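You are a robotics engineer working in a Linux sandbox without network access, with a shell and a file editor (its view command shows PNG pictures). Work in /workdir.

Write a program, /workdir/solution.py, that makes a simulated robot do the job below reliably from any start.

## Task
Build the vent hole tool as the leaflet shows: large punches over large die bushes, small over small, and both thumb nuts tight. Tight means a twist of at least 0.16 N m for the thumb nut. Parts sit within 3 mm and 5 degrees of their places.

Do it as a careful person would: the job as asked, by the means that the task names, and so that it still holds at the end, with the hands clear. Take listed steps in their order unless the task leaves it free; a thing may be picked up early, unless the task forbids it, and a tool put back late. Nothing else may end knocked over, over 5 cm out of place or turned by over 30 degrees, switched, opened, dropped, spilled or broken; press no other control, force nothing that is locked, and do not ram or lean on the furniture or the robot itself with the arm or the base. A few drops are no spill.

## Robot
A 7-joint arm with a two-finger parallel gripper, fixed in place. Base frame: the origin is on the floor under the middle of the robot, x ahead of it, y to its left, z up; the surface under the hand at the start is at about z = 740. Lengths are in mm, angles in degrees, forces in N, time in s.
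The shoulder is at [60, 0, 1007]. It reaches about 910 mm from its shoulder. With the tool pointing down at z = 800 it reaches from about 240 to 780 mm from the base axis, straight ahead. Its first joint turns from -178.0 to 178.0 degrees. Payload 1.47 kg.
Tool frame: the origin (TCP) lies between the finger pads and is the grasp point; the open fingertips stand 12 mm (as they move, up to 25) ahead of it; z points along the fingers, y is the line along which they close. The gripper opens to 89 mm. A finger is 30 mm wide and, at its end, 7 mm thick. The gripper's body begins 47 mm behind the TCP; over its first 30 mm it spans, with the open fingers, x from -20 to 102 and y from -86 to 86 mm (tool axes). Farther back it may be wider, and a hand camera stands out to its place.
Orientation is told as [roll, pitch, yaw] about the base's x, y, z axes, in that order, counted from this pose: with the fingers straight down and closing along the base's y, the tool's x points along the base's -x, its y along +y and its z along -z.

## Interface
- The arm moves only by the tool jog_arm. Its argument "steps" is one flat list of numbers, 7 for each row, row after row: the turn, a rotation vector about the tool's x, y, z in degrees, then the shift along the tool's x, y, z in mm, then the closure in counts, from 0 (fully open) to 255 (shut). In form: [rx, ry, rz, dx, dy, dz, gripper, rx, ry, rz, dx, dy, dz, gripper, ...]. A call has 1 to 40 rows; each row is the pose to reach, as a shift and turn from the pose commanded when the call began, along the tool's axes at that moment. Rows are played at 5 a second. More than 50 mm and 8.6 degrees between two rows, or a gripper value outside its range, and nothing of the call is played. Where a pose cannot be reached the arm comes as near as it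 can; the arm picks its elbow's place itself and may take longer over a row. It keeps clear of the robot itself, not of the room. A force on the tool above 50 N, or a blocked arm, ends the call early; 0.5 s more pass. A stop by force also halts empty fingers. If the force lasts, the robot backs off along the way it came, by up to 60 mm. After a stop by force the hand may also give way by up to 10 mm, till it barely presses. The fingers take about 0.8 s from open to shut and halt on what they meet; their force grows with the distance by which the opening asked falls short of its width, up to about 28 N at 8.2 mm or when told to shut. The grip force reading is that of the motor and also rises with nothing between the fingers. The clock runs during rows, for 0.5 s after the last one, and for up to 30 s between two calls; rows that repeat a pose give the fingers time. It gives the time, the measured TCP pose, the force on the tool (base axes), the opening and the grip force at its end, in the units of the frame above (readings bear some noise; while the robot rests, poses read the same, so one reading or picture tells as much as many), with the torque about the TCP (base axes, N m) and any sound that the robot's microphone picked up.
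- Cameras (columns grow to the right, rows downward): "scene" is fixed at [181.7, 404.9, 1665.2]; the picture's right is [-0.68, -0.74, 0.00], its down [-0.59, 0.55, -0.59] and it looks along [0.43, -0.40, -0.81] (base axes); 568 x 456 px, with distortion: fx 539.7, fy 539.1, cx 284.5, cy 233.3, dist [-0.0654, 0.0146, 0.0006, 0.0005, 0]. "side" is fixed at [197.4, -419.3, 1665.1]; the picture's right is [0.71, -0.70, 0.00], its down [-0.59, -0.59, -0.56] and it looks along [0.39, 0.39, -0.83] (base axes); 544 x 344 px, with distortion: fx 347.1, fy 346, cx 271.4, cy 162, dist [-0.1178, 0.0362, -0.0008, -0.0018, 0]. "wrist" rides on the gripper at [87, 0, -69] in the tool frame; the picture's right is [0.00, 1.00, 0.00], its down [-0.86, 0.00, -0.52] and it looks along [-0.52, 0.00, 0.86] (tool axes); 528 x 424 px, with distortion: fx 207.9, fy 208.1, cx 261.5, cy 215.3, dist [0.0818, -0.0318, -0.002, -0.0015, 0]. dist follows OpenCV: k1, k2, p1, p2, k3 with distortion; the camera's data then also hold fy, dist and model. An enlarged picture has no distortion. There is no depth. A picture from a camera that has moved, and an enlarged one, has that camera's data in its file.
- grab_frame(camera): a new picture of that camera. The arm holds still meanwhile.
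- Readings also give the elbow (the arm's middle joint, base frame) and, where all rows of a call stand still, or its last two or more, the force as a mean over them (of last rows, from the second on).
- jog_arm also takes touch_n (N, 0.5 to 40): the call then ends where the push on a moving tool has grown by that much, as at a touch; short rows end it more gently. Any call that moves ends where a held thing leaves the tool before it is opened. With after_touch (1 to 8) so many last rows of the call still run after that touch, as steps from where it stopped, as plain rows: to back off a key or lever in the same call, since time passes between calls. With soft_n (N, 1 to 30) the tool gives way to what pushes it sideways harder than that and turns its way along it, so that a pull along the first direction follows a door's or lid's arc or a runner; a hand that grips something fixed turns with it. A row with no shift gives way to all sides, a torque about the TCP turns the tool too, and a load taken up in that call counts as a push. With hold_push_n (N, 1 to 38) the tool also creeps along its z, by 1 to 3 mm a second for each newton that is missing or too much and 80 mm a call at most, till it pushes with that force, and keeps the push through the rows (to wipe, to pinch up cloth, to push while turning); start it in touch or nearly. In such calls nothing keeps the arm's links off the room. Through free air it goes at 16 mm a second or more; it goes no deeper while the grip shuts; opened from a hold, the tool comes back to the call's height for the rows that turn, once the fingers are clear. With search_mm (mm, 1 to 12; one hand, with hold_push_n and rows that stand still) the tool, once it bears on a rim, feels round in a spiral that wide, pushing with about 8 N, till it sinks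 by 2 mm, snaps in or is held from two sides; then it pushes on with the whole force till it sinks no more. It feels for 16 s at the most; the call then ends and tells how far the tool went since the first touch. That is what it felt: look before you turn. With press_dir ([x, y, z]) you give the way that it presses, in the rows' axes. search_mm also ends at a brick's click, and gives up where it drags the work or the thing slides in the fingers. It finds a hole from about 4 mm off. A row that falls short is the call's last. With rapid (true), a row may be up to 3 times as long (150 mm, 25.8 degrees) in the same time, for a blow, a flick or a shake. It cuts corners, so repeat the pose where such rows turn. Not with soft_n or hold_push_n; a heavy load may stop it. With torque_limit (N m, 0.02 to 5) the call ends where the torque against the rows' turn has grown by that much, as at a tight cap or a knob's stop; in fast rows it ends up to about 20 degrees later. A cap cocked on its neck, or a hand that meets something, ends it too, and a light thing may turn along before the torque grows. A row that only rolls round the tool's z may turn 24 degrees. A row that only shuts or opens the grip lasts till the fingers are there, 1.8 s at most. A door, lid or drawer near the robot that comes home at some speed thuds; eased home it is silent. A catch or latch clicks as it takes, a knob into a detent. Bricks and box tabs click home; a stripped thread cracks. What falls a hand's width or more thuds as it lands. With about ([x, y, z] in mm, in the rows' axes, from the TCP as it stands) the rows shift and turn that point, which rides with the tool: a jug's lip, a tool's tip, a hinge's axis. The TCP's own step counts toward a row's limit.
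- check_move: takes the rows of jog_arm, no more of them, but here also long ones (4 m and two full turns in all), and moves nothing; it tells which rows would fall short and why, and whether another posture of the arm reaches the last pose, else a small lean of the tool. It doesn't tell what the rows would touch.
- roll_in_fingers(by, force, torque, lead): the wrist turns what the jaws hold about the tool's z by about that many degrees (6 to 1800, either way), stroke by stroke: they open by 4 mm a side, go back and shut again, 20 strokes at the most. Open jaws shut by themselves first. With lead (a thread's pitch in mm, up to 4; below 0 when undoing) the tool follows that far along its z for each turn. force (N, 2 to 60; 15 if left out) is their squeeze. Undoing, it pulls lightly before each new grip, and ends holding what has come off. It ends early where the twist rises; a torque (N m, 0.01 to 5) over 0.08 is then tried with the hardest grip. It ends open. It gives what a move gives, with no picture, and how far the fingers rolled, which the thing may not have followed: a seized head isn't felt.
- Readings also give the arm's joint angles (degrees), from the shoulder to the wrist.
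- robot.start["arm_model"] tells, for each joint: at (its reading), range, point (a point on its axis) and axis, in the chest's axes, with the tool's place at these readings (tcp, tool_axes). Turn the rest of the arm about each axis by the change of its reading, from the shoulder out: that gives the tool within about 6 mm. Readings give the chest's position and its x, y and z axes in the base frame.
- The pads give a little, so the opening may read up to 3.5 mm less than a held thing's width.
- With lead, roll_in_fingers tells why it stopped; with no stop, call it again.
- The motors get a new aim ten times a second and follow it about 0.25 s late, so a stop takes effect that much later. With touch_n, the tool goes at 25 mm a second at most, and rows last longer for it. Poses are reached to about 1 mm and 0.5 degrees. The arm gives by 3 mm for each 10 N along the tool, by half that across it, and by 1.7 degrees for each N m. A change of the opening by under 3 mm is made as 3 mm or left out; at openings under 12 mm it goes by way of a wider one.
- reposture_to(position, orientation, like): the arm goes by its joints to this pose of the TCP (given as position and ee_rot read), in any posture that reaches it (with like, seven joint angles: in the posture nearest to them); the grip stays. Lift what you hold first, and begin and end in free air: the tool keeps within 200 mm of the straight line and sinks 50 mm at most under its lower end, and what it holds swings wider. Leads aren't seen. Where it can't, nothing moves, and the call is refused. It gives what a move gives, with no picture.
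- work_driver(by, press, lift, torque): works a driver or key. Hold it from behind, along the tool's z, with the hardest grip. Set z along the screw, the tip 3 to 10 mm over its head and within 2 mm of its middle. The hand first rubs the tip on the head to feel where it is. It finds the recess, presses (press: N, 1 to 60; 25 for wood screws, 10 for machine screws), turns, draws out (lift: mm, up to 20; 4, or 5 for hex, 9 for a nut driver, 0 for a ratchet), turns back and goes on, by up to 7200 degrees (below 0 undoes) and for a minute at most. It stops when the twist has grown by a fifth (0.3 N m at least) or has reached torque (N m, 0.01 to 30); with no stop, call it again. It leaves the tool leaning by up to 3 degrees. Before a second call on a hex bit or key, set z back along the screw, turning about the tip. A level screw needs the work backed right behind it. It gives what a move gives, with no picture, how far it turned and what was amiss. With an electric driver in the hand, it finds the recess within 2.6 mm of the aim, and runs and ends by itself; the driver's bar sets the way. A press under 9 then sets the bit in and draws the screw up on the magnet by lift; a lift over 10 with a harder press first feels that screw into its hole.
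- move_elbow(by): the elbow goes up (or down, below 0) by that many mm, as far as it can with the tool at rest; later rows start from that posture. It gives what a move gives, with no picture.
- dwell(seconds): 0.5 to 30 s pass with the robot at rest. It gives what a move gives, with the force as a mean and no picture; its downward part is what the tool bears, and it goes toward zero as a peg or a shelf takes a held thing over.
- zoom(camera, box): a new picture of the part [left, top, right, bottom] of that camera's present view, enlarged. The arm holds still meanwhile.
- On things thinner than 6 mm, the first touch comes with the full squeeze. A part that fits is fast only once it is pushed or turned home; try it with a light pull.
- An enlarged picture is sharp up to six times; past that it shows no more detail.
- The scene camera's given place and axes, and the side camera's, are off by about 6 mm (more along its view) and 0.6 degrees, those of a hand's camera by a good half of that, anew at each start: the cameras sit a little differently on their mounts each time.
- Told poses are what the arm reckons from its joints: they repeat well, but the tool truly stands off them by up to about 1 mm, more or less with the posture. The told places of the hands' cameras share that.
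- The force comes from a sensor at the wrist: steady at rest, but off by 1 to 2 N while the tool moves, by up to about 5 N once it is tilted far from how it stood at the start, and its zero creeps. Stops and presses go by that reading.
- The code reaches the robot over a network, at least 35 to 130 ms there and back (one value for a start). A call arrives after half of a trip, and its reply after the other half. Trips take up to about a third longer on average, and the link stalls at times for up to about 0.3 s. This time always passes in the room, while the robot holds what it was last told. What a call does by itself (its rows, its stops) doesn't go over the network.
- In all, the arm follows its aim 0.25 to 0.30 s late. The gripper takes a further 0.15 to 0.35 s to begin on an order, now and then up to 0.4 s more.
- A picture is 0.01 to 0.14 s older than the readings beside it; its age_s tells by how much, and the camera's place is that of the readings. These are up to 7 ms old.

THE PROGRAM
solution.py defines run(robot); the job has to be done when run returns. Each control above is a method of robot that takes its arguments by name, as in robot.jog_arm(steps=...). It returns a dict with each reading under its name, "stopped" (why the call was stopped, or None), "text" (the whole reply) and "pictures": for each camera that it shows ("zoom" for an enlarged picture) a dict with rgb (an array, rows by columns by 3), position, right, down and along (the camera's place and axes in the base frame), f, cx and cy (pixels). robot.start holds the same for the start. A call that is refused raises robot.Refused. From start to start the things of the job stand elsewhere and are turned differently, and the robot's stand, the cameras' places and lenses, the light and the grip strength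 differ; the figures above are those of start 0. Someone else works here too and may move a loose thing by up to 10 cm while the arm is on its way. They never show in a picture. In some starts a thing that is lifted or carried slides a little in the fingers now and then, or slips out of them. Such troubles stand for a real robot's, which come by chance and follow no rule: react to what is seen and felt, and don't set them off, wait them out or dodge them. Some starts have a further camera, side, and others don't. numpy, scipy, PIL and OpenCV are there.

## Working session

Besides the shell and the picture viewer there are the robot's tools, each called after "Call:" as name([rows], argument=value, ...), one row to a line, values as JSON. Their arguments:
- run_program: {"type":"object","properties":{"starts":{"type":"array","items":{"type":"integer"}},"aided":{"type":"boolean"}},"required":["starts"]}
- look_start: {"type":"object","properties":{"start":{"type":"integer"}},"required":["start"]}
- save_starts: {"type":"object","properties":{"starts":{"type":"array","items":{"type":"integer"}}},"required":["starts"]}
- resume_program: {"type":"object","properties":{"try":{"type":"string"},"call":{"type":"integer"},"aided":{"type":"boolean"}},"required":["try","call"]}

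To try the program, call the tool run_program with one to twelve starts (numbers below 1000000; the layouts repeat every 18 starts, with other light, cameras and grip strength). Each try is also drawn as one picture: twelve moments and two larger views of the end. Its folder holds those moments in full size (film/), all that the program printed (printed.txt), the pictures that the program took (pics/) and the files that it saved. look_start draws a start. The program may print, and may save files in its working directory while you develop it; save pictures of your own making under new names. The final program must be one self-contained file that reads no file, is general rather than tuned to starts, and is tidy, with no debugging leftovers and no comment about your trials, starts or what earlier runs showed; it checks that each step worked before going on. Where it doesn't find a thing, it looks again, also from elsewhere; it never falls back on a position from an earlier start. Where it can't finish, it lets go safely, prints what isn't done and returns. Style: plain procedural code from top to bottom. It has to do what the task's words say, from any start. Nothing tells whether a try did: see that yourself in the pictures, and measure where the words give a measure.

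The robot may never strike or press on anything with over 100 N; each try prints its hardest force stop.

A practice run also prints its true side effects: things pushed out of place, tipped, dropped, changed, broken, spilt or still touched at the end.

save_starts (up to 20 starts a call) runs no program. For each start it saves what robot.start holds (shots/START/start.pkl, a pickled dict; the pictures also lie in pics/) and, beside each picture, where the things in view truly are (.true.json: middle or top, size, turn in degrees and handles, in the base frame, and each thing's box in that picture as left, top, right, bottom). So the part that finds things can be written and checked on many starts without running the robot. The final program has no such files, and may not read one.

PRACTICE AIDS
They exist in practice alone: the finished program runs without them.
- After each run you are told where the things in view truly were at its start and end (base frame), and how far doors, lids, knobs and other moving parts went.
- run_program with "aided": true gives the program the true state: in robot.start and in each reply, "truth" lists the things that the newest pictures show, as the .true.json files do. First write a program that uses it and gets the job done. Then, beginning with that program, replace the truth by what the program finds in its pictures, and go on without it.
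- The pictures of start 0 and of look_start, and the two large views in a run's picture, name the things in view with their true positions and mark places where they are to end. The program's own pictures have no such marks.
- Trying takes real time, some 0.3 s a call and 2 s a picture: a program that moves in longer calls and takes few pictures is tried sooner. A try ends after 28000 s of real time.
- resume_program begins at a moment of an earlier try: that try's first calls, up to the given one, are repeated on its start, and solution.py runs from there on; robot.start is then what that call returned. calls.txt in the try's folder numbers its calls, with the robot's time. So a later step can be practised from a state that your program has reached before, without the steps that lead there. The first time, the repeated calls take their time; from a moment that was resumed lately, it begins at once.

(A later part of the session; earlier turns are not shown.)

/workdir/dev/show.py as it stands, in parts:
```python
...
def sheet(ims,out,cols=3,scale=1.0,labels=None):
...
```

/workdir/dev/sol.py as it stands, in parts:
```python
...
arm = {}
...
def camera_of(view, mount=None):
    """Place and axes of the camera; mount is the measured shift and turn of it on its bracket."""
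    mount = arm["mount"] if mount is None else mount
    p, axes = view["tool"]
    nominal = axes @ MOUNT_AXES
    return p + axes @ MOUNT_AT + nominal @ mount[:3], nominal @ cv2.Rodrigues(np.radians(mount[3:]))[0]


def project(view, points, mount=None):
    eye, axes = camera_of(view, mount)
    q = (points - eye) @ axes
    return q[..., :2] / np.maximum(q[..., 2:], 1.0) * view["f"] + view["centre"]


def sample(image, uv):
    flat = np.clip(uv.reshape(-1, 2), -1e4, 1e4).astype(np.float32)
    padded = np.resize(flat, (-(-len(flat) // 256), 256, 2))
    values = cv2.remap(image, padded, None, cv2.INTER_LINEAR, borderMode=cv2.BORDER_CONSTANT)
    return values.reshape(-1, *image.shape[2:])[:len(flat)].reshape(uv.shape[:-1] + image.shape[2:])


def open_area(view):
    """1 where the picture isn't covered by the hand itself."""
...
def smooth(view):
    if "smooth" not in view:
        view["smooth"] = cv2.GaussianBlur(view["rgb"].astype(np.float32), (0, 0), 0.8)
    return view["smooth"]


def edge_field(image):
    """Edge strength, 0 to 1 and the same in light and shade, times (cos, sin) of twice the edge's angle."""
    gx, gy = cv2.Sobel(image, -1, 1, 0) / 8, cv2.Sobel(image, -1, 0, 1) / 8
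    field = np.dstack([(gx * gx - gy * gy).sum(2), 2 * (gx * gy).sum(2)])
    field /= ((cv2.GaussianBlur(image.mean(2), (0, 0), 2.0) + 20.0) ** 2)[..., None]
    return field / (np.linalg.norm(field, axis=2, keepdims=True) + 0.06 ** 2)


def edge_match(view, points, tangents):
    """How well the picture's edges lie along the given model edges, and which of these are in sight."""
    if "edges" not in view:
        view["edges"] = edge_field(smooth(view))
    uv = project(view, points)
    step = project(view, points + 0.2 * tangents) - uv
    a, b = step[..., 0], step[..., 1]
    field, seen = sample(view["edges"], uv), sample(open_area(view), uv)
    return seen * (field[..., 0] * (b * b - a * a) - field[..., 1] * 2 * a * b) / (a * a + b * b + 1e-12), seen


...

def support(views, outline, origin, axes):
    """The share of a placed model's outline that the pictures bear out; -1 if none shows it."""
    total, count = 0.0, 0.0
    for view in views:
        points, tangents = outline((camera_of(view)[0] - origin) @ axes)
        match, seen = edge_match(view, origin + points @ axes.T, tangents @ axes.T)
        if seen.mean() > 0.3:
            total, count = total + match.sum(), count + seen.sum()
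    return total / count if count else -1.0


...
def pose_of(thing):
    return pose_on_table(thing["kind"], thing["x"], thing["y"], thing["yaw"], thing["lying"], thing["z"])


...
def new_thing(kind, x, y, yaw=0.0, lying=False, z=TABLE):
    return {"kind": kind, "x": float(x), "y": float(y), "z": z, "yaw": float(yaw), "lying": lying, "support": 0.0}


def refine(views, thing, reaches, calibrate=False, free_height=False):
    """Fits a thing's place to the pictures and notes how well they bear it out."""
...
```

```bash
cd /workdir && cat src/40_find.py src/50_world.py src/60_hand.py dev/e_ins.py build.py
```

```text
# ---------------------------------------------------------------- finding the things

def region_about(p, half, cell):
    return np.array([p[0] - half, p[1] - half]), (int(2 * half / cell),) * 2, cell


def whole_table(cell):
    return np.array([200.0, -700.0]), (int(780 / cell), int(1560 / cell)), cell


def colour_seen(views, points):
    """Redness and yellowness of a patch, relative to the table's colour; glare is discounted."""
    tints = []
    for view in views:
        uv = project(view, points)
        seen = sample(open_area(view), uv) > 0.99
        if seen.mean() > 0.5:
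            if "table" not in view:
                pixels = smooth(view)[::6, ::6][open_area(view)[::6, ::6] > 0]
                plain = pixels[np.ptp(pixels, axis=1) < 0.35 * pixels.max(1)]
                view["table"] = np.median(plain if len(plain) > 50 else pixels, axis=0) + 4.0
            r, g, b = (np.median(sample(smooth(view), uv[seen]), axis=0) + 4.0) / view["table"]
            tints.append((np.log(r / g), np.log(g / b)))
    return max(tints, key=lambda tint: np.hypot(*tint)) if tints else None


def colour_of(views, thing):
    origin, axes = pose_of(thing)
    if thing["kind"] not in ROUND:
        points = segment((-70, 13, height_of(thing)), (70, 13, height_of(thing)), 5.0)[0]
    elif thing["lying"]:
        shape = ROUND[thing["kind"]]
        points = segment((-shape["r"], 0, shape["h"] - shape.get("head", shape["h"]) + 1), (-shape["r"], 0, shape["h"] - 1), 1.0)[0]
    else:
        shape = ROUND[thing["kind"]]
        points = ring(0.0, (shape["r"] + shape["bore"]) / 2, shape["h"])[0]
    tint = colour_seen(views, origin + points @ axes.T)
    thing["tint"] = tint  #DBG
    if tint is None:
        return None
    redness, yellowness = tint
    if yellowness < -0.2 and redness < -0.15:
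        return "blue"
    if redness > 0.3 and redness > 1.3 * yellowness:
        return "red"
    return "yellow" if yellowness > 0.25 else "grey"


def find_oblong(views, kind, region, others=()):
    """The best place of the base, the rack or a bar in a region, or None."""
    corner, shape, cell = region
    field = plane_edges(views, TABLE + OBLONG[kind]["h"], corner, shape, cell)
    points, tangents = oblong_top(kind)
    guesses = []
    for yaw in np.arange(0.0, 180.0, 3.0):
        score = plane_match(field, points @ yawed(yaw).T, tangents @ yawed(yaw).T, cell)
        guesses += [(value, *(corner + cell * np.array([i, j])), yaw) for i, j, value in peaks(score, 3, int(40 / cell))]
    found = []
    for _, x, y, yaw in sorted(guesses, reverse=True):
        p = np.array([x, y, TABLE + 5])
        if len(found) < 6 and distance_from(others, p) > 10 and all(np.hypot(x - t["x"], y - t["y"]) > 12 for t in found):
            shown = views_of(views, p + 70 * heading(yaw)) + views_of(views, p - 70 * heading(yaw))
            shown = [view for view in views if any(view is other for other in shown)]
            found += [refine(shown, new_thing(kind, x, y, yaw + turn), (5.0, 2.5, 1.2)) for turn in (0, 180)]
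    if kind == "striker bar":
        found = [thing for thing in found if colour_of(views, thing) == "blue"]
    best = max(found, key=lambda thing: thing["support"], default=None)
    dbg("oblong", kind, [(round(t["x"]), round(t["y"]), round(t["yaw"]), round(float(t["support"]), 2)) for t in found])  #DBG
    return best if best and best["support"] > (0.25 if kind == "base" else 0.4) else None


def find_leaflet(views, others):
    corner, shape, cell = whole_table(3.0)
    field = plane_edges(views, TABLE + 2.0, corner, shape, cell)
    points, tangents = segment((-LEAFLET_WIDTH / 2, 0, 0), (LEAFLET_WIDTH / 2, 0, 0), 3.0)
    guesses = []
    for yaw in np.arange(30.0, 170.0, 1.0):
        score = plane_match(field, points @ yawed(yaw).T, tangents @ yawed(yaw).T, cell)
        score[:int((600 - corner[0]) / cell)] = 0
        guesses += [(value, *(corner + cell * np.array([i, j])), yaw) for i, j, value in peaks(score, 3, 3)]
    points, tangents = leaflet_outline()
    tried = []
    for _, x, y, yaw in sorted(guesses, reverse=True)[:40]:
        origins = np.array([x, y, TABLE]) + np.outer(np.arange(-120.0, 121.0, 1.5), heading(yaw))
        placed, along = origins[:, None] + points @ yawed(yaw).T, tangents @ yawed(yaw).T
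        match, seen = np.sum([edge_match(view, placed, along) for view in views], axis=0)
        score = (match / np.maximum(seen, 1.0)).mean(1)
        tried.append((score.max(), *origins[score.argmax(), :2], yaw))
    found = [refine(views, new_thing("leaflet", x, y, yaw), (3.0, 1.5)) for _, x, y, yaw in sorted(tried, reverse=True)[:4]]
    dbg("leaflet", [(round(t["x"]), round(t["y"]), round(t["yaw"]), round(float(t["support"]), 2)) for t in found], np.array(sorted(tried, reverse=True)[:4])[:, 0])  #DBG
    found = [thing for thing in found if thing["support"] > 0.3 and distance_from(others, spot(thing)) > 20]
    return max(found, key=lambda thing: thing["support"], default=None)


def hidden_by(things, eye, p):
    return distance_from(things, p + np.outer(np.arange(4.0, 300.0, 3.0), (eye - p) / np.linalg.norm(eye - p))).min() < 0


def find_round(views, region, others, least=0.36):
    """The round parts that stand upright in a region, clear of the other things, the surest first."""
    corner, shape, cell = region
    fields = {h: plane_edges(views, TABLE + h, corner, shape, cell) for h in {s["h"] for s in ROUND.values()}}
    guesses = []
    for kind, part in ROUND.items():
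        circles = [ring(0.0, part["r"] - 0.3, 0.0, 60)] + ([ring(0.0, part["bore"], 0.0, 40)] if part["bore"] else [])
        score = plane_match(fields[part["h"]], *joined(circles), cell)
        for i, j, value in peaks(score, 40, int(8 / cell)):
            thing = new_thing(kind, *(corner + cell * np.array([i, j])))
            if value > 0.6 * least and 260 < radius(spot(thing)) < 920 and distance_from(others, spot(thing) + 2 * UP) > 0.7 * part.get("shank", part["r"]):
                shown = [v for v in views_of(views, top_of(thing)) if not hidden_by(others, camera_of(v)[0], top_of(thing))]
                if shown and colour_of(shown, thing) == part["colour"]:
                    guesses.append(refine(shown, thing, (1.2, 0.6)))
    found = []
    for thing in sorted(guesses, key=lambda thing: -thing["support"]):
        shown = views_of(views, top_of(thing))
        taken = [other for other in found if np.hypot(thing["x"] - other["x"], thing["y"] - other["y"]) < 15
                 or np.mean([apart_in(view, thing, other) < 7 for view in shown] or [1]) > 0.4]
        if thing["support"] > least and not taken:
            found.append(thing)
        for other in taken: other.setdefault("rivals", []).append((thing["kind"], round(float(thing["support"]), 2)))  #DBG
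    return found


def apart_in(view, thing, other):
    """How far (mm) the top of one part lies from the axis of another, as a picture shows them."""
    line = project(view, spot(other) + np.outer(np.linspace(0, height_of(other), 6), UP))
    scale = view["f"] / np.linalg.norm(camera_of(view)[0] - top_of(thing))
    return np.linalg.norm(line - project(view, top_of(thing)), axis=1).min() / scale


# ---------------------------------------------------------------- learning the table

def survey(robot, bearings, r=570.0, tilt=21.0):
    """Pictures of the whole table from a row of places high above it."""
    views = []
    for angle in bearings:
        move(robot, polar(r, angle, 1065.0), angle, tilt)
        for reach, side in ((470.0, 0.0), (790.0, -120.0), (790.0, 120.0)):
            views.append(take_view(robot, polar(reach, angle, TABLE) + side * heading(angle + 90), 2.1))
    return views


def calibrate(robot, base):
    """Measures how the camera sits on the hand from several looks at the base, and with it the base's place."""
    middle = top_of(base) + 20 * UP
    out = bearing(middle)
    along = out + (base["yaw"] - out) % 180.0
    views = []
    for yaw, tilt, distance in ((along - 180, 0, None), (along - 180, 27, 300), (out, 31, 340), (out, 5, 260),
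                                (along, 27, 300), (along, 0, None)):
        p = pose_to_view(middle, yaw, tilt, distance) if distance else at_height(middle, 900.0)
        if reachable(p, yaw, tilt):
            move(robot, p, yaw, tilt)
            views.append(take_view(robot, middle + (0 if distance else 25) * heading(yaw), 2.3 if distance else 1.9))
    refine(views, base, (6.0, 3.0), free_height=False)
    refine(views, base, (4.0, 2.5, 1.5, 0.8, 0.5), calibrate=True, free_height=True)
    return views


# ---------------------------------------------------------------- room for the hand

def hand_points(gap, closed_to):
    """Points on the hand's surface, the fingers' way from gap to closed_to included."""
    clouds = []
    boxes = hand_boxes(gap) + hand_boxes(closed_to)[:2]
    for low, high in boxes:
        spacing = 3.0 if high[2] > 0 else 7.0 if high[2] > -70 else 12.0
        lines = [np.linspace(a, b, int(np.ceil((b - a) / spacing)) + 1) for a, b in zip(low, high)]
        grid = np.array(np.meshgrid(*lines)).reshape(3, -1).T
        shell = (grid[:, :2] == low[:2]).any(1) | (grid == high).any(1)
        clouds.append(grid[shell & (grid[:, 2] > -190)])
    return np.vstack(clouds)


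def clearance(points, p, axes, solids):
    """The least distance of the hand's points from the solids, counted up to 12 mm."""
    placed = p + points @ axes.T
    least = 12.0
    for solid in solids:
        origin, turn, half, _ = solid
        near = np.all(np.abs(placed - origin) < np.abs(turn) @ half + 12.0, axis=1)
        if near.any():
            least = min(least, distance_to(solid, placed[near]).min())
    return least


def solids_near(p, but=None, within=170.0):
    solids = [solid for thing in all_things() if thing is not but for solid in solids_of(thing)]
    return [solid for solid in solids if distance_to(solid, p) < within]


def all_things():
    return world["fixed"] + world["built"] + world["loose"]
def inhand(robot, kind, origin_t, tag):
    arm["tag"] = tag
    p, axes = told_pose()
    h = ROUND[kind]["h"]
    v = take_view(robot, p + axes @ (origin_t - [0, 0, h / 2]), 4.5)
    return v
def run(robot):
    arm.update(reply=robot.start, grip=0.0, mount=np.zeros(6), tag="survey")
    arm["aim"] = told_pose()
    try:
        reposture(robot, polar(570, -40, 1065), -40, 21)
        V = survey(robot, (-40, -20, 0, 20, 40, 58))
        base = find_oblong(V, "base", whole_table(3.0))
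        arm["tag"] = "calib"
        C = calibrate(robot, base)
        dbg("base", base, arm["mount"])
        for v in (C[0], C[-1]):
            dbg("  single", refine([v], dict(base), (0.8, 0.5)), refine([v], dict(base), (0.8, 0.5), free_height=True))
        base["z"] = TABLE
        O = [base]
        for k in ("rack", "punch guide", "striker bar"): O.append(find_oblong(V, k, whole_table(3.0), O))
        O.append(find_leaflet(V, O))
        F = find_round(V, whole_table(1.0), O)
        world.update(fixed=O, built=[], loose=F)
        dbg([(f["kind"], round(f["x"]), round(f["y"])) for f in F])
        for kind, seat, off in (("large die bush", 50, 0.0), ("small die bush", -50, 0.8)):
            t = min([f for f in F if f["kind"] == kind and distance_from(O, spot(f)) > 30], key=lambda f: radius(spot(f)))
            az = bearing(spot(t))
            arm["tag"] = "look"
            arm["grip"] = 0
            move(robot, pose_to_view(top_of(t), az, 25, 250), az, 25)
            v = take_view(robot, top_of(t), 6)
            refine([v], t, (2.0, 1.0, 0.5))
            dbg("look", t)
            d = 2 * ROUND[kind]["r"]
            yaw = base["yaw"] + (180 if seat > 0 else 0)
            pts = hand_points(d + 8, d); sol = solids_near(spot(t), t)
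            g = spot(t) + (13.5 + 25) * UP
            gy = max(np.arange(az - 90, az + 91, 10), key=lambda y: clearance(pts, g, tool_axes(y), sol) - abs(wrap(y - yaw)) / 100)
            arm["grip"] = counts(d + 8)
            move(robot, at_height(g, 890), gy)
            move(robot, g + 20 * UP, gy)
            lower_to(robot, g[2], 4.0, touch_n=4)
            dbg("at grasp", told_pose()[0] - g, arm["reply"]["finger_gap"])
            set_gap(robot, 0)
            dbg(arm["reply"]["text"])
            p, axes = told_pose()
            ot = axes.T @ (spot(t) - p)
            inhand(robot, kind, ot, "heldA")
            rise_to(robot, 890)
            tgt = top_of(base) + seat * heading(base["yaw"]) + off * heading(yaw)
            ot[1] = 0
            above = tgt - tool_axes(yaw) @ ot
            move(robot, at_height(above, 890), yaw)
            move(robot, above + 12 * UP, yaw)
            inhand(robot, kind, ot, "heldB")
            arm["tag"] = "wide"
            take_view(robot, tgt + 30 * heading(yaw), 2.2)
            lower_to(robot, above[2] + 3, 3.0)
            dbg("hover", told_pose()[0] - above)
            s = lower_to(robot, above[2] - 14, 1.5, touch_n=5)
            dbg("down", told_pose()[0] - above, s, arm["reply"]["ft_force"], arm["reply"]["wrist_torque"])
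            if told_pose()[0][2] - above[2] > -10:
                s = hold_still(robot, 3, hold_push_n=12, search_mm=3)
                dbg("search", told_pose()[0] - above, arm["reply"]["text"])
                arm["aim"] = told_pose()
            inhand(robot, kind, ot, "heldC")
            set_gap(robot, d + 6)
            rise_to(robot, 890)
            world["loose"].remove(t)
    except Exception:
        dbg(traceback.format_exc())
    pickle.dump(LOG, open("log.pkl", "wb"))
import sys,glob
# usage: build.py [--final] [experiment.py]
final='--final' in sys.argv
extra=[a for a in sys.argv[1:] if not a.startswith('--')]
txt=''.join(open(f).read() for f in sorted(glob.glob('/workdir/src/*.py')))
if final: txt=''.join(l for l in txt.splitlines(True) if '#DBG' not in l)
open('/workdir/dev/sol.py','w').write(txt)
for e in extra: txt+='\n\n'+open(e).read()
compile(txt,'solution.py','exec')
open('/workdir/solution.py','w').write(txt)
```

```bash
cd /workdir && cat dev/show.py dev/t2.py dev/meas.py && ls runs/008_start4 && cat runs/008_start4/dbg.txt | head -80
```

```text
import sys,pickle
import numpy as np, cv2
def sheet(ims,out,cols=3,scale=1.0,labels=None):
    ims=[cv2.resize(np.ascontiguousarray(i),None,fx=scale,fy=scale,interpolation=cv2.INTER_AREA if scale<1 else cv2.INTER_CUBIC) if scale!=1 else np.ascontiguousarray(i).copy() for i in ims]
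    W=max(i.shape[1] for i in ims);H=max(i.shape[0] for i in ims)
    rows=(len(ims)+cols-1)//cols
    M=np.zeros((rows*H,cols*W,3),np.uint8)
    for k,i in enumerate(ims):
        if labels: cv2.putText(i,str(labels[k]),(3,14),cv2.FONT_HERSHEY_SIMPLEX,0.5,(255,0,255),1,cv2.LINE_AA)
        M[(k//cols)*H:(k//cols)*H+i.shape[0],(k%cols)*W:(k%cols)*W+i.shape[1]]=i
    cv2.imwrite(out,M[:,:,::-1])
import sol,sys,json,os; from sol import *
sol.dbg=lambda *a:print(*a)
def truth(s): return json.load(open(f'/workdir/shots/{s%18}/pics/000_scene.true.json'))['things']
def report(found,s):
    T=truth(s)
    for f in found:
        t=min(T,key=lambda t:np.hypot(t['centre'][0]-f['x'],t['centre'][1]-f['y']));d=np.hypot(t['centre'][0]-f['x'],t['centre'][1]-f['y'])
        print('  %-20s %4.0f %4.0f s=%.2f'%(f['kind'],f['x'],f['y'],f['support']),('ok %.1f'%d if t['name']==f['kind'] else 'WRONG '+t['name']) if d<12 else '-',np.array(f.get('tint',0)),f.get('rivals',[])[:2])
if __name__=='__main__':
  for s in map(int,sys.argv[1:]):
    V=pickle.load(open(f'/workdir/runs/007_start{s}/log.pkl','rb'))
    arm['mount']=np.zeros(6)
    t=time.time();b=find_oblong(V,'base',whole_table(3.0));print('t',time.time()-t)
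    if s==0: arm['mount']=np.array([3.48,0.2,2.51,0.24,0.32,0.13])
    O=[b]
    for k in ('rack','punch guide','striker bar'): O.append(find_oblong(V,k,whole_table(3.0),O))
    O=[o for o in O if o]
    O.append(find_leaflet(V,O));print('t',time.time()-t)
    O=[o for o in O if o]
    F=find_round(V,whole_table(1.0),O);print('t',time.time()-t)
    report(F,s)
import sys,pickle
sys.path.insert(0,'/workdir/dev')
import numpy as np, cv2
from scipy.optimize import least_squares
from lib0 import *
from show import sheet
def mkcam(l,src='cam'):
    c=l['pic']
    if src=='cam':
        R=np.array([c['right'],c['down'],c['along']],float).T; U,_,V=np.linalg.svd(R); R=U@V; p=np.array(c['position'],float)
    else:
        p,R=pose_of(l['r']); p=p+R@MOUNT_P; R=R@MOUNT_R
    return dict(rgb=c['rgb'],img=cv2.GaussianBlur(c['rgb'].astype(np.float32),(0,0),0.7),p0=p,R0=R,f=c['f'],c=np.array([c['cx'],c['cy']]))
def campose(cam,he):
    return cam['p0']+cam['R0']@he[:3], cam['R0']@Rot.from_rotvec(np.radians(he[3:6])).as_matrix()
def proj(cam,he,P):
    p,R=campose(cam,he); q=(P-p)@R
    return q[:,:2]/q[:,2:]*cam['f']+cam['c']
def search(cam,uv,n,k):
    t=np.arange(-k-1,k+1.01,0.5)
    X=(uv[:,None,:]+t[None,:,None]*n[:,None,:]).astype(np.float32)
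    pr=cv2.remap(cam['img'],X[...,0],X[...,1],cv2.INTER_LINEAR,borderMode=cv2.BORDER_REPLICATE)
    g=np.linalg.norm(pr[:,2:]-pr[:,:-2],axis=2)/(pr.mean((1,2))[:,None]+15)
    t=t[1:-1]
    pk=(g[:,1:-1]>=g[:,:-2])&(g[:,1:-1]>=g[:,2:])
    sc=np.minimum(g[:,1:-1],0.25)*pk*np.exp(-0.5*(t[1:-1]/(k*0.8))**2)
    j=sc.argmax(1)+1; i=np.arange(len(uv))
    a,b,c=g[i,j-1],g[i,j],g[i,j+1]
    d=t[j]+0.5*0.5*(a-c)/np.minimum(a-2*b+c,-1e-6)*(sc.max(1)>0)
    h,w=cam['img'].shape[:2]
    ok=(uv[:,0]>3)&(uv[:,0]<w-4)&(uv[:,1]>3)&(uv[:,1]<h-4)&(sc.max(1)>0)
    return d,np.clip((b-0.03)/0.1,0,1)*ok
def circle(c,r,n=48,a0=0,a1=2*np.pi):
    a=a0+(a1-a0)*(np.arange(n)+.5)/n
    return np.array(c)+r*np.c_[np.cos(a),np.sin(a),0*a], np.c_[-np.sin(a),np.cos(a),0*a]
def line(a,b,n=20):
    a=np.array(a,float);b=np.array(b,float);t=(np.arange(n)+.5)/n
    return a+t[:,None]*(b-a), np.tile((b-a)/np.linalg.norm(b-a),(n,1))
def sil(c,r,z0,z1,eye,n=10):
    d=eye[:2]-np.array(c[:2]);a=np.arctan2(d[1],d[0]);h=np.arccos(min(r/np.linalg.norm(d),1))
    return [line([c[0]+r*np.cos(a+s*h),c[1]+r*np.sin(a+s*h),z0],[c[0]+r*np.cos(a+s*h),c[1]+r*np.sin(a+s*h),z1],n) for s in (-1,1)]
def near(c,r,eye,n=20,sign=1):
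    d=sign*(eye[:2]-np.array(c[:2]));a=np.arctan2(d[1],d[0])
    return circle(c,r,n,a-1.3,a+1.3)
def fit(cams,model,par,free,ks=(8,5,3,2,2),he=np.zeros(6),fhe=False,verbose=True):
    par=dict(par)
    def pts(par,cam,he):
        f=model(par,campose(cam,he)[0]); return np.vstack([a for a,b in f]),np.vstack([b for a,b in f])
    for k in ks:
        obs=[]
        for cam in cams:
            P,T=pts(par,cam,he);uv=proj(cam,he,P);t=proj(cam,he,P+0.1*T)-uv;t/=np.linalg.norm(t,axis=1)[:,None]+1e-9
            n=np.c_[-t[:,1],t[:,0]];d,w=search(cam,uv,n,k*max(1,cam['f']/800))
            obs.append((uv+d[:,None]*n,n,w))
        def res(x):
            q=dict(par);q.update(zip(free,x));h=x[len(free):] if fhe else he
            return np.concatenate([w*((proj(cam,h,pts(q,cam,h)[0])-e)*n).sum(1)*600/cam['f'] for cam,(e,n,w) in zip(cams,obs)])
        x0=[par[k_] for k_ in free]+(list(he) if fhe else [])
        s=least_squares(res,x0,loss='cauchy',f_scale=max(k/6,0.25),max_nfev=8)
        par.update(zip(free,s.x))
        if fhe: he=s.x[len(free):]
    r=np.abs(s.fun[s.fun!=0])
    if verbose: print({k:round(float(v),2) for k,v in par.items()},'he',np.round(he,2),'med',np.median(r).round(3))
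    return par,he
def draw(cam,model,par,he,s=1):
    im=cv2.resize(cam['rgb'],None,fx=s,fy=s,interpolation=cv2.INTER_CUBIC)
    for a,b in model(par,campose(cam,he)[0]):
        for u in proj(cam,he,a):
            if np.abs(u).max()<5000: cv2.circle(im,tuple(int(round(((v+.5)*s-.5)*16)) for v in u),10,(0,255,255),-1,cv2.LINE_AA,4)
    return im
def base(q,eye):
    c,s=np.cos(np.radians(q['yaw'])),np.sin(np.radians(q['yaw']))
    W=lambda a,b,z:np.array([q['x']+a*c-b*s,q['y']+a*s+b*c,z])
    l,w,z=q['L']/2,q['W']/2,q['z']
    C=[W(-l,-w,z),W(l,-w,z),W(l,w,z),W(-l,w,z)]
    f=[line(C[i],C[(i+1)%4],40 if i%2==0 else 16) for i in range(4)]
    for i in range(4):
        f.append(circle(W(q['p%d'%i],0,z),q['rL'] if i%2 else q['rS'],32))
        f.append(near(W(q['p%d'%i],0,z-q['dep']),q['rL'] if i%2 else q['rS'],eye,10,-1))
    for sg in (-1,1):
        f+=sil(W(sg*q['post'],0,0),q['rp'],z+10,q['zs']-2,eye,20)
        f+=sil(W(sg*q['post'],0,0),q['rt'],q['zs']+2,q['zt']-2,eye,5)
        f.append(circle(W(sg*q['post'],0,q['zt']),q['rtt'],20))
        f.append(near(W(sg*q['post'],0,q['zs']),q['rs'],eye,14))
    return f
if __name__=='__main__':
    L=pickle.load(open('/workdir/runs/005_start0/log.pkl','rb'))
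    cams=[mkcam(l) for l in L[:26]]
    par=dict(x=610,y=47,yaw=90,L=210,W=70,z=760,p0=-50,p1=-16,p2=16,p3=50,rL=11.3,rS=8.3,dep=12,post=82,rp=6,zs=835,zt=850,rt=4,rtt=3.3,rs=5.5)
    sheet([draw(cams[i],base,par,np.zeros(6)) for i in (0,6,12,7)],'/workdir/pics/a.png',2)
calls.txt
dbg.txt
film
film.png
log.pkl
pics
printed.txt
solution.py
  15.7 oblong base [(556, -2, 90, 0.65), (556, -2, 270, 0.42), (638, 154, 85, 0.15), (637, 155, 264, 0.11), (556, -68, 90, 0.31), (556, -67, 270, 0.13)]
  35.1 base {'kind': 'base', 'x': np.float64(557.9815564013846), 'y': np.float64(-2.1448169183259065), 'z': np.float64(740.7619169665992), 'yaw': np.float64(90.14094806007397), 'lying': False, 'support': np.float64(0.37583425861683517)} [-1.17 -0.63 -3.09  0.18  0.22 -0.23]
  35.1   single {'kind': 'base', 'x': np.float64(557.9733609558983), 'y': np.float64(-2.150130842138903), 'z': np.float64(740.7619169665992), 'yaw': np.float64(90.10720059111267), 'lying': False, 'support': np.float64(0.2833301038993996)} {'kind': 'base', 'x': np.float64(557.9717796029097), 'y': np.float64(-2.2459203196066166), 'z': np.float64(741.0701903369295), 'yaw': np.float64(90.10321423936547), 'lying': False, 'support': np.float64(0.28119004512061685)}
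  35.1   single {'kind': 'base', 'x': np.float64(558.2742560173973), 'y': np.float64(-1.738986866690844), 'z': np.float64(740.7619169665992), 'yaw': np.float64(90.07072421148928), 'lying': False, 'support': np.float64(0.1476126725459972)} {'kind': 'base', 'x': np.float64(558.3574707155093), 'y': np.float64(-1.7501692893929812), 'z': np.float64(740.9323888060683), 'yaw': np.float64(90.05979413565507), 'lying': False, 'support': np.float64(0.15059974790437633)}
  35.1 oblong rack [(682, -305, 83, 0.8), (682, -305, 263, 0.55), (675, -353, 82, 0.29), (676, -351, 263, 0.47), (688, -257, 82, 0.28), (688, -260, 263, 0.46)]
  35.1 oblong punch guide [(639, 155, 84, 0.69), (639, 155, 264, 0.57), (646, 221, 84, 0.36), (646, 223, 264, 0.31), (633, 90, 84, 0.37), (632, 88, 264, 0.33)]
  35.1 oblong striker bar [(356, 194, 87, 0.77), (356, 194, 267, 0.77), (370, 194, 96, 0.24)]
  35.1 leaflet [(790, -1, 90, 0.79), (790, -1, 90, 0.79), (790, -1, 90, 0.79), (790, -1, 89, 0.73)] [0.73 0.73 0.73 0.61]
  35.1 [('large spring sleeve', 571, -179), ('small spring sleeve', 696, 58), ('small spring sleeve', 506, -282), ('large die bush', 616, 302), ('brass spacer', 394, -12), ('large spring sleeve', 500, -162), ('brass spacer', 741, 107), ('buffer ring', 613, -77), ('thumb nut', 575, -355), ('buffer ring', 723, 163), ('large punch', 465, 43), ('thumb nut', 812, -276), ('large die bush', 635, -14), ('small punch', 745, -177), ('small die bush', 448, 182), ('small die bush', 489, 189), ('large punch', 742, -53), ('small punch', 663, -220), ('small spring sleeve', 691, 630)]
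  52.5 look {'kind': 'large die bush', 'x': np.float64(635.1142325133643), 'y': np.float64(-13.664684438637638), 'z': 740.0, 'yaw': 0.0, 'lying': False, 'support': np.float64(0.7923710997778788), 'tint': (np.float32(0.04056752), np.float32(-0.06007329)), 'rivals': [('small die bush', 0.53), ('buffer ring', 0.35)]}
  59.3 at grasp [-0.41  0.56 -0.2 ] 29.9
  60.8 time: 60.8
position: [634.7, -13.1, 778.5]
ee_rot: [-0.1, 0.1, 88.7]
ft_force: [0.4, 0.3, 0.2]
mean force: [0.36, 0.23, 0.04]
wrist_torque: [-0.03, 0.04, 0.0]
finger_gap: 22.0
gripper_force: 28.0
joint angles: [16.7, 35.9, -20.4, 102.3, 16.7, 44.8, 79.1]
elbow: [268.0, 43.0, 1216.2]
joints allow a turn about the tool's z of: [120.0, -300.0]
chest position: [-0.2, -0.1, 1007.0]
chest axes: [[1.0, 0.0, 0.0], [0.0, 1.0, 0.0], [0.0, 0.0, 1.0]]
  67.0 hover [0.04 0.56 2.8 ]
  68.8    stop: stopped in row 6: the force on the tool changed by as much as was asked; the commanded pose now lies on the row's line, as far along as the tool got [558.2, 48.7, 800.3] [0.3, 0.1, 0.1] []
  68.8 down [ 0.34  0.36 -0.2 ] stopped in row 6: the force on the tool changed by as much as was asked; the commanded pose now lies on the row's line, as far along as the tool got [0.3, 0.1, 0.1] [-0.01, 0.05, 0.0]
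  72.3    stop: stopped in row 3: it sank and bears again, or is held from two sides; the commanded pose is now the measured one [559.6, 47.7, 787.7] [-0.5, 0.2, 0.9] []
  72.3 search [  1.74  -0.64 -12.8 ] time: 72.3
position: [559.6, 47.7, 787.7]
ee_rot: [-0.6, -0.1, 89.9]
ft_force: [-0.5, 0.2, 0.9]
mean force: [-0.74, 0.16, 6.16]
wrist_torque: [0.04, 0.02, 0.0]
finger_gap: 21.6
gripper_force: 27.5
joint angles: [24.7, 22.7, -19.5, 121.4, 12.4, 37.1, 86.8]
elbow: [211.0, 49.9, 1257.8]
joints allow a turn about the tool's z of: [120.0, -310.0]
the tool went since the first touch: [1.2, -1.0, -12.5]
chest position: [-0.2, -0.1, 1007.0]
chest axes: [[1.0, 0.0, 0.0001], [0.0, 1.0, 0.0], [-0.0001, 0.0, 1.0]]
stopped in row 3: it sank and bears again, or is held from two sides; the commanded pose is now the measured one
  79.5 look {'kind': 'small die bush', 'x': np.float64(445.9690679666718), 'y': np.float64(183.24761694798335), 'z': 740.0, 'yaw': 0.0, 'lying': False, 'support': np.float64(0.8010747180881566), 'tint': (np.float32(0.048506927), np.float32(-0.032115836)), 'rivals': [('large die bush', 0.28)]}
  85.0 at grasp [ 1.03 -0.55 -1.1 ] 24.0
  86.2 time: 86.2
position: [446.7, 182.9, 778.6]
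ee_rot: [0.0, 0.0, -134.9]
ft_force: [0.0, 0.1, 0.2]
mean force: [0.15, 0.09, 0.16]
wrist_torque: [-0.02, 0.02, 0.0]
finger_gap: 16.1
gripper_force: 27.3
joint angles: [56.3, 14.1, -30.0, 137.4, 13.7, 31.1, -29.9]
elbow: [146.0, 80.8, 1280.1]
joints allow a turn about the tool's z of: [240.0, -150.0]
chest position: [-0.2, -0.1, 1007.0]
chest axes: [[1.0, 0.0, 0.0], [0.0, 1.0, 0.0], [0.0, 0.0, 1.0]]
  92.9 hover [ 0.7  -0.83  3.1 ]
  94.7    stop: stopped in row 6: the force on the tool changed by as much as was asked; the commanded pose now lies on the row's line, as far along as the tool got [559.6, -51.9, 799.5] [2.3, -1.7, -0.6] []
  94.7 down [ 1.5  -0.83 -1.1 ] stopped in row 6: the force on the tool changed by as much as was asked; the commanded pose now lies on the row's line, as far along as the tool got [2.3, -1.7, -0.6] [-0.05, -0.05, 0.0]
 112.5 search [  1.8   -1.23 -13.3 ] time: 112.5
position: [559.9, -52.3, 787.3]
ee_rot: [0.6, 0.3, -89.8]
ft_force: [-2.4, -2.7, 7.2]
mean force: [1.37, -1.86, 7.5]
wrist_torque: [0.0, 0.08, 0.0]
finger_gap: 16.1
gripper_force: 27.9
joint angles: [29.3, 26.6, -36.3, 120.5, 25.0, 39.7, -113.8]
elbow: [222.9, 56.1, 1250.0]
joints allow a turn about the tool's z of: [310.0, -120.0]
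the tool went since the first touch: [0.0, 0.0, -1.3]
chest position: [-0.4, -0.1, 1007.0]
chest axes: [[1.0, 0.0, 0.0002], [0.0, 1.0, 0.0], [-0.0002, 0.0, 1.0]]
```

View /workdir/start0/pics/000_scene.png

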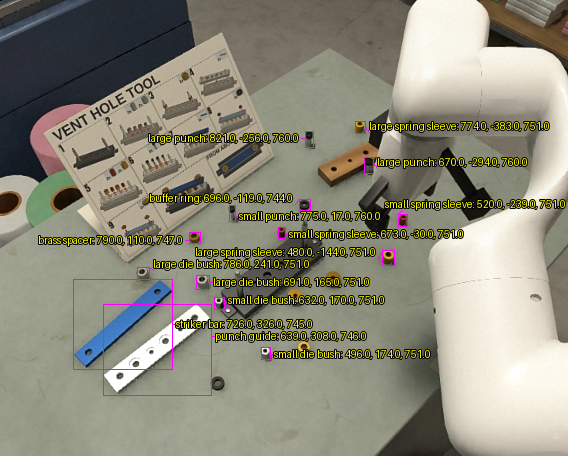

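```bash
cd /workdir/dev && python3 -c "
import pickle
from show import sheet
L=pickle.load(open('../runs/008_start4/log.pkl','rb'))
print([(l['tag'],l['rgb'].shape) for l in L[18:]])
S=[l for l in L if l['tag'] in('heldA','heldB','wide','heldC')]
sheet([l['rgb'] for l in S],'../pics/a.png',4,0.85,[l['tag'] for l in S])
S=[l for l in L if l['tag'] in('calib',)]
sheet([l['rgb'] for l in S],'../pics/b.png',3,0.85,[l['tag'] for l in S])
"
```

```text
[('calib', (425, 528, 3)), ('calib', (425, 528, 3)), ('calib', (425, 528, 3)), ('calib', (425, 528, 3)), ('calib', (425, 528, 3)), ('calib', (425, 528, 3)), ('look', (425, 528, 3)), ('heldA', (425, 528, 3)), ('heldB', (425, 528, 3)), ('wide', (425, 528, 3)), ('heldC', (425, 528, 3)), ('look', (425, 528, 3)), ('heldA', (425, 528, 3)), ('heldB', (425, 528, 3)), ('wide', (425, 528, 3)), ('heldC', (425, 528, 3))]
```

View /workdir/pics/a.png

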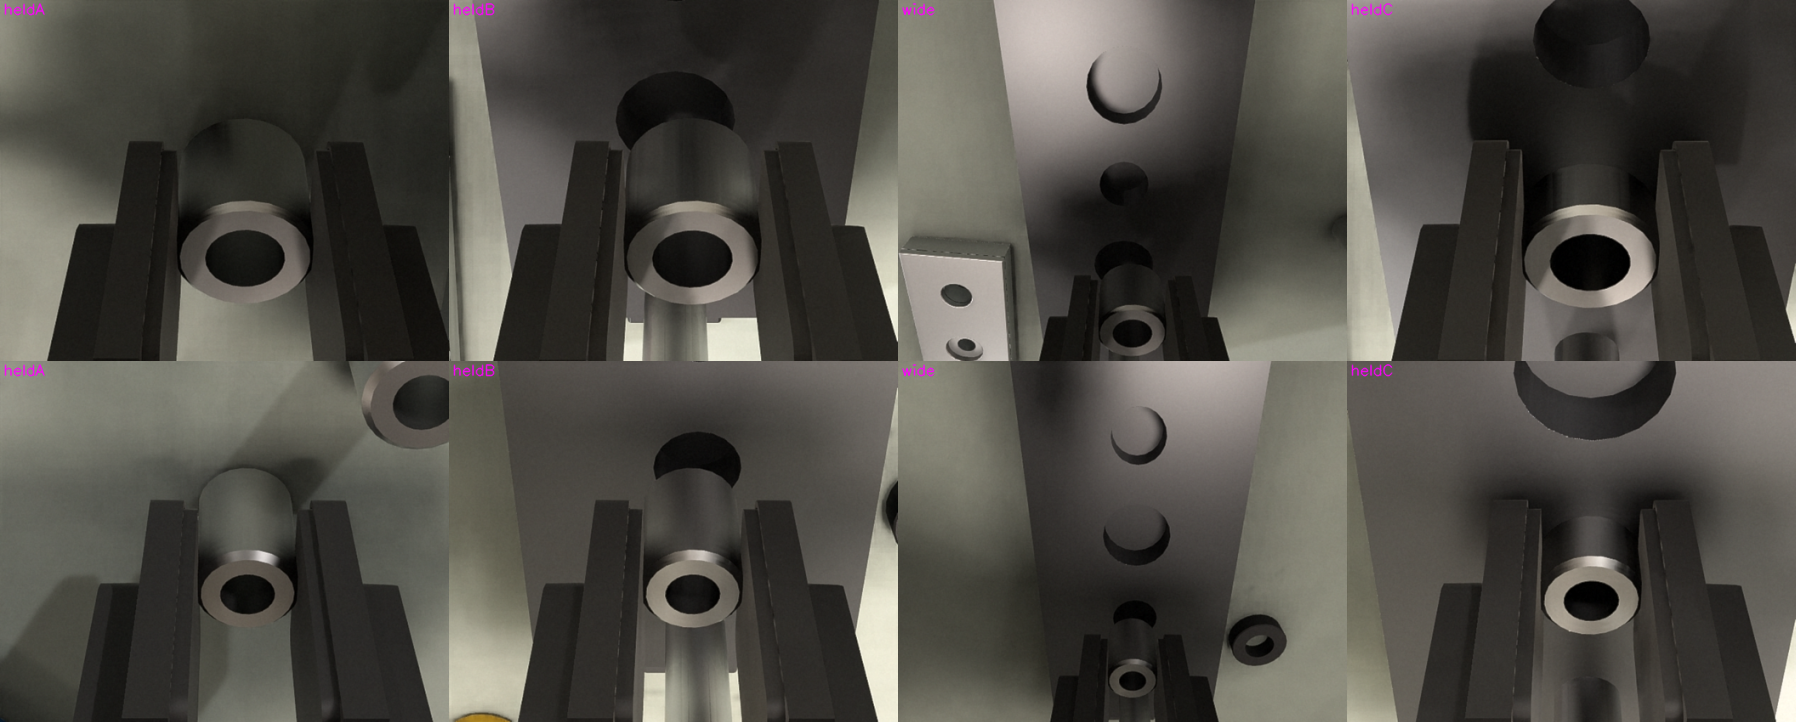

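View /workdir/pics/b.png

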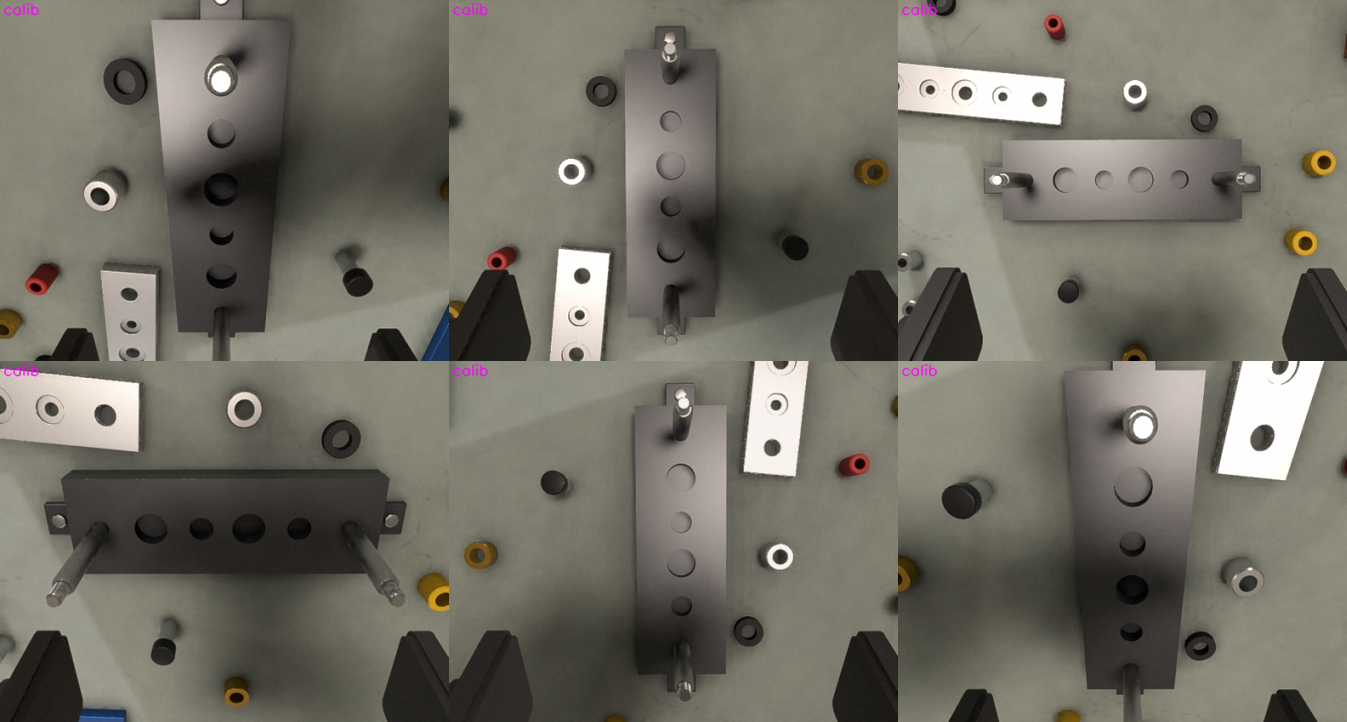

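```bash
cd /workdir && python3 - <<'EOF'
import re
s=open('src/30_vision.py').read()
old=s[s.index('def edge_match('):s.index('def support(')]
new='''def edge_match(view, uv, normal):
    """How well the picture's edges lie along model edges with these normals, and which of them are in sight."""
    if "edges" not in view:
        view["edges"] = edge_field(smooth(view))
    a, b = normal[..., 0], normal[..., 1]
    field, seen = sample(view["edges"], uv), sample(open_area(view), uv)
    return seen * (field[..., 0] * (a * a - b * b) + field[..., 1] * 2 * a * b), seen


def project_edges(view, points, tangents):
    uv = project(view, points)
    step = project(view, points + 0.2 * tangents) - uv
    return uv, step[..., ::-1] * [-1, 1] / (np.linalg.norm(step, axis=-1, keepdims=True) + 1e-9)


def best_overlay(view, uv, normal, reach, sizes):
    """The model's edges, shifted and scaled as a whole to where they match the picture best."""
    steps = np.arange(-reach, reach + 1.0, 1.5)
    shifts = np.stack(np.meshgrid(steps, steps), -1).reshape(-1, 1, 2)
    scaled = [uv.mean(0) + size * (uv - uv.mean(0)) for size in sizes]
    scores = np.array([edge_match(view, shape[::2] + shifts, normal[::2])[0].sum(1) for shape in scaled])
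    size, shift = np.unravel_index(scores.argmax(), scores.shape)
    edge = scaled[size] + shifts[shift]
    return edge, sample(open_area(view), edge)


def nearest_edges(view, uv, normal, reach):
    """For each model point: the picture's edge next to it and a weight."""
    offsets = np.arange(-np.ceil(reach) - 1, np.ceil(reach) + 1.1, 0.5)
    profile = sample(smooth(view), uv[:, None] + offsets[None, :, None] * normal[:, None])
    slope = np.linalg.norm(profile[:, 2:] - profile[:, :-2], axis=2) / (profile.mean((1, 2))[:, None] + 15.0)
    left, middle, right, offsets = slope[:, :-2], slope[:, 1:-1], slope[:, 2:], offsets[2:-2]
    merit = np.minimum(middle, 0.2) * ((middle >= left) & (middle >= right)) * np.exp(-(offsets / reach) ** 2)
    pick = (np.arange(len(uv)), merit.argmax(1))
    left, middle, right = left[pick], middle[pick], right[pick]
    found = offsets[pick[1]] + np.clip(0.25 * (left - right) / np.minimum(left - 2 * middle + right, -1e-6), -0.5, 0.5)
    seen = np.minimum(sample(open_area(view), uv - reach * normal), sample(open_area(view), uv + reach * normal)) > 0.99
    return uv + found[:, None] * normal, np.clip((middle - 0.025) / 0.1, 0, 1) * seen * (merit[pick] > 0)


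def fit_edges(views, outline, place, start, reaches, calibrate=False):
    """Adjusts the values that place a model until its outline lies on the pictures' edges.

    outline(eye) gives the model's edges as seen from a point in its own frame, place(values) gives
    its origin and axes, reaches tell how far (mm) edges are sought in each round. Beyond 5 mm the
    outline is sought as a whole.
    """
    values, n = np.array(start, float), len(start)
    for reach in reaches:
        origin, axes = place(values)
        pairs = []
        for view in views:
            eye = camera_of(view)[0]
            points, tangents = outline((eye - origin) @ axes)
            scale = view["f"] / np.linalg.norm(eye - origin)
            uv, normal = project_edges(view, origin + points @ axes.T, tangents @ axes.T)
            if reach > 5.0:
                edge, weight = best_overlay(view, uv, normal, reach * scale, np.linspace(0.96, 1.04, 9) if calibrate else [1.0])
            else:
                edge, weight = nearest_edges(view, uv, normal, max(reach * scale, 1.5))
            keep = weight > 0
            pairs.append((view, points[keep], edge[keep], normal[keep] * (weight[keep] / scale ** 0.5)[:, None]))
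        if sum(len(pair[1]) for pair in pairs) < 12:
            break

        def misfit(x):
            origin, axes = place(x[:n])
            mount = x[n:] if calibrate else None
            terms = [((project(view, origin + points @ axes.T, mount) - edge) * normal).sum(1)
                     for view, points, edge, normal in pairs]
            return np.concatenate(terms + [0.02 * (x - first)])

        first = np.r_[values, arm["mount"]] if calibrate else values
        step = least_squares(lambda change: misfit(first + change), np.zeros(len(first)), loss="cauchy",
                             f_scale=max(0.4 * reach, 0.2), max_nfev=8).x
        values = (first + step)[:n]
        if calibrate:
            arm["mount"] = (first + step)[n:]
    return values


'''
s=s.replace(old,new)
s=s.replace('match, seen = edge_match(view, origin + points @ axes.T, tangents @ axes.T)','match, seen = edge_match(view, *project_edges(view, origin + points @ axes.T, tangents @ axes.T))')
open('src/30_vision.py','w').write(s)
s=open('src/40_find.py').read()
s=s.replace('edge_match(view, placed, along)','edge_match(view, *project_edges(view, placed, along))')
open('src/40_find.py','w').write(s)
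EOF
python3 build.py && cd dev && cat > t3.py <<'EOF'
import sol; from sol import *
from show import sheet
for s in (1,4):
    L=pickle.load(open(f'../runs/008_start{s}/log.pkl','rb'))
    C=[l for l in L if l['tag']=='calib']
    rng=np.random.default_rng(0)
    for k in range(4):
        arm['mount']=np.zeros(6) if k==0 else np.r_[rng.normal(0,2.5,3),rng.normal(0,.3,3)]
        b=new_thing('base',556+rng.normal()*2,(-50 if s==1 else -2)+rng.normal()*2,90+rng.normal()*.5)
        t=time.time()
        refine(C,b,(14.0,),calibrate=True)
        m0=arm['mount'].copy()
        refine(C,b,(6.0,2.5,1.5,0.8,0.5),calibrate=True,free_height=True)
        print(s,np.array([b[k] for k in('x','y','z','yaw','support')]),m0,arm['mount'],round(time.time()-t,1))
    print([round(float(support([v],base_outline,*pose_of(b))),2) for v in C])
    pickle.dump((arm['mount'],b),open(f'cal{s}.pkl','wb'))
EOF
python3 t3.py
```

```text
1 [560.67 -50.33 739.82  89.85   0.67] [ 0.45 -0.86 -4.75  0.17  0.17  0.91] [ 1.63 -2.07 -4.75 -0.01 -0.1   0.11] 0.7
1 [560.67 -50.33 739.83  89.84   0.67] [ 0.25 -1.67 -4.98 -0.02  0.18  0.55] [ 1.63 -2.06 -4.74 -0.01 -0.1   0.11] 0.6
1 [560.67 -50.33 739.83  89.85   0.67] [-3.12 -1.77 -4.96  0.06  0.77  1.45] [ 1.63 -2.06 -4.75 -0.01 -0.1   0.11] 0.7
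1 [560.67 -50.33 739.83  89.85   0.67] [ 2.16 -0.23 -4.58  0.35 -0.19 -0.02] [ 1.63 -2.06 -4.75 -0.01 -0.1   0.1 ] 0.7
[0.76, 0.59, 0.62, 0.71, 0.64, 0.71]
4 [560.22   0.25 740.14  90.02   0.68] [-0.34 -1.45 -2.41  0.4  -0.4  -0.16] [-3.49 -2.73 -3.32  0.21  0.21 -0.13] 0.7
4 [560.22   0.25 740.13  90.02   0.68] [-1.93 -1.55 -2.56  0.42 -0.01 -0.55] [-3.49 -2.74 -3.31  0.21  0.21 -0.13] 0.6
4 [560.22   0.25 740.14  90.02   0.68] [-5.17 -1.64 -3.6   0.37  0.52  0.22] [-3.49 -2.72 -3.33  0.21  0.21 -0.13] 0.6
4 [560.22   0.25 740.15  90.03   0.68] [-0.06 -3.26 -3.12  0.12 -0.39 -1.39] [-3.49 -2.72 -3.33  0.21  0.21 -0.13] 0.7
[0.79, 0.62, 0.61, 0.74, 0.61, 0.75]
```

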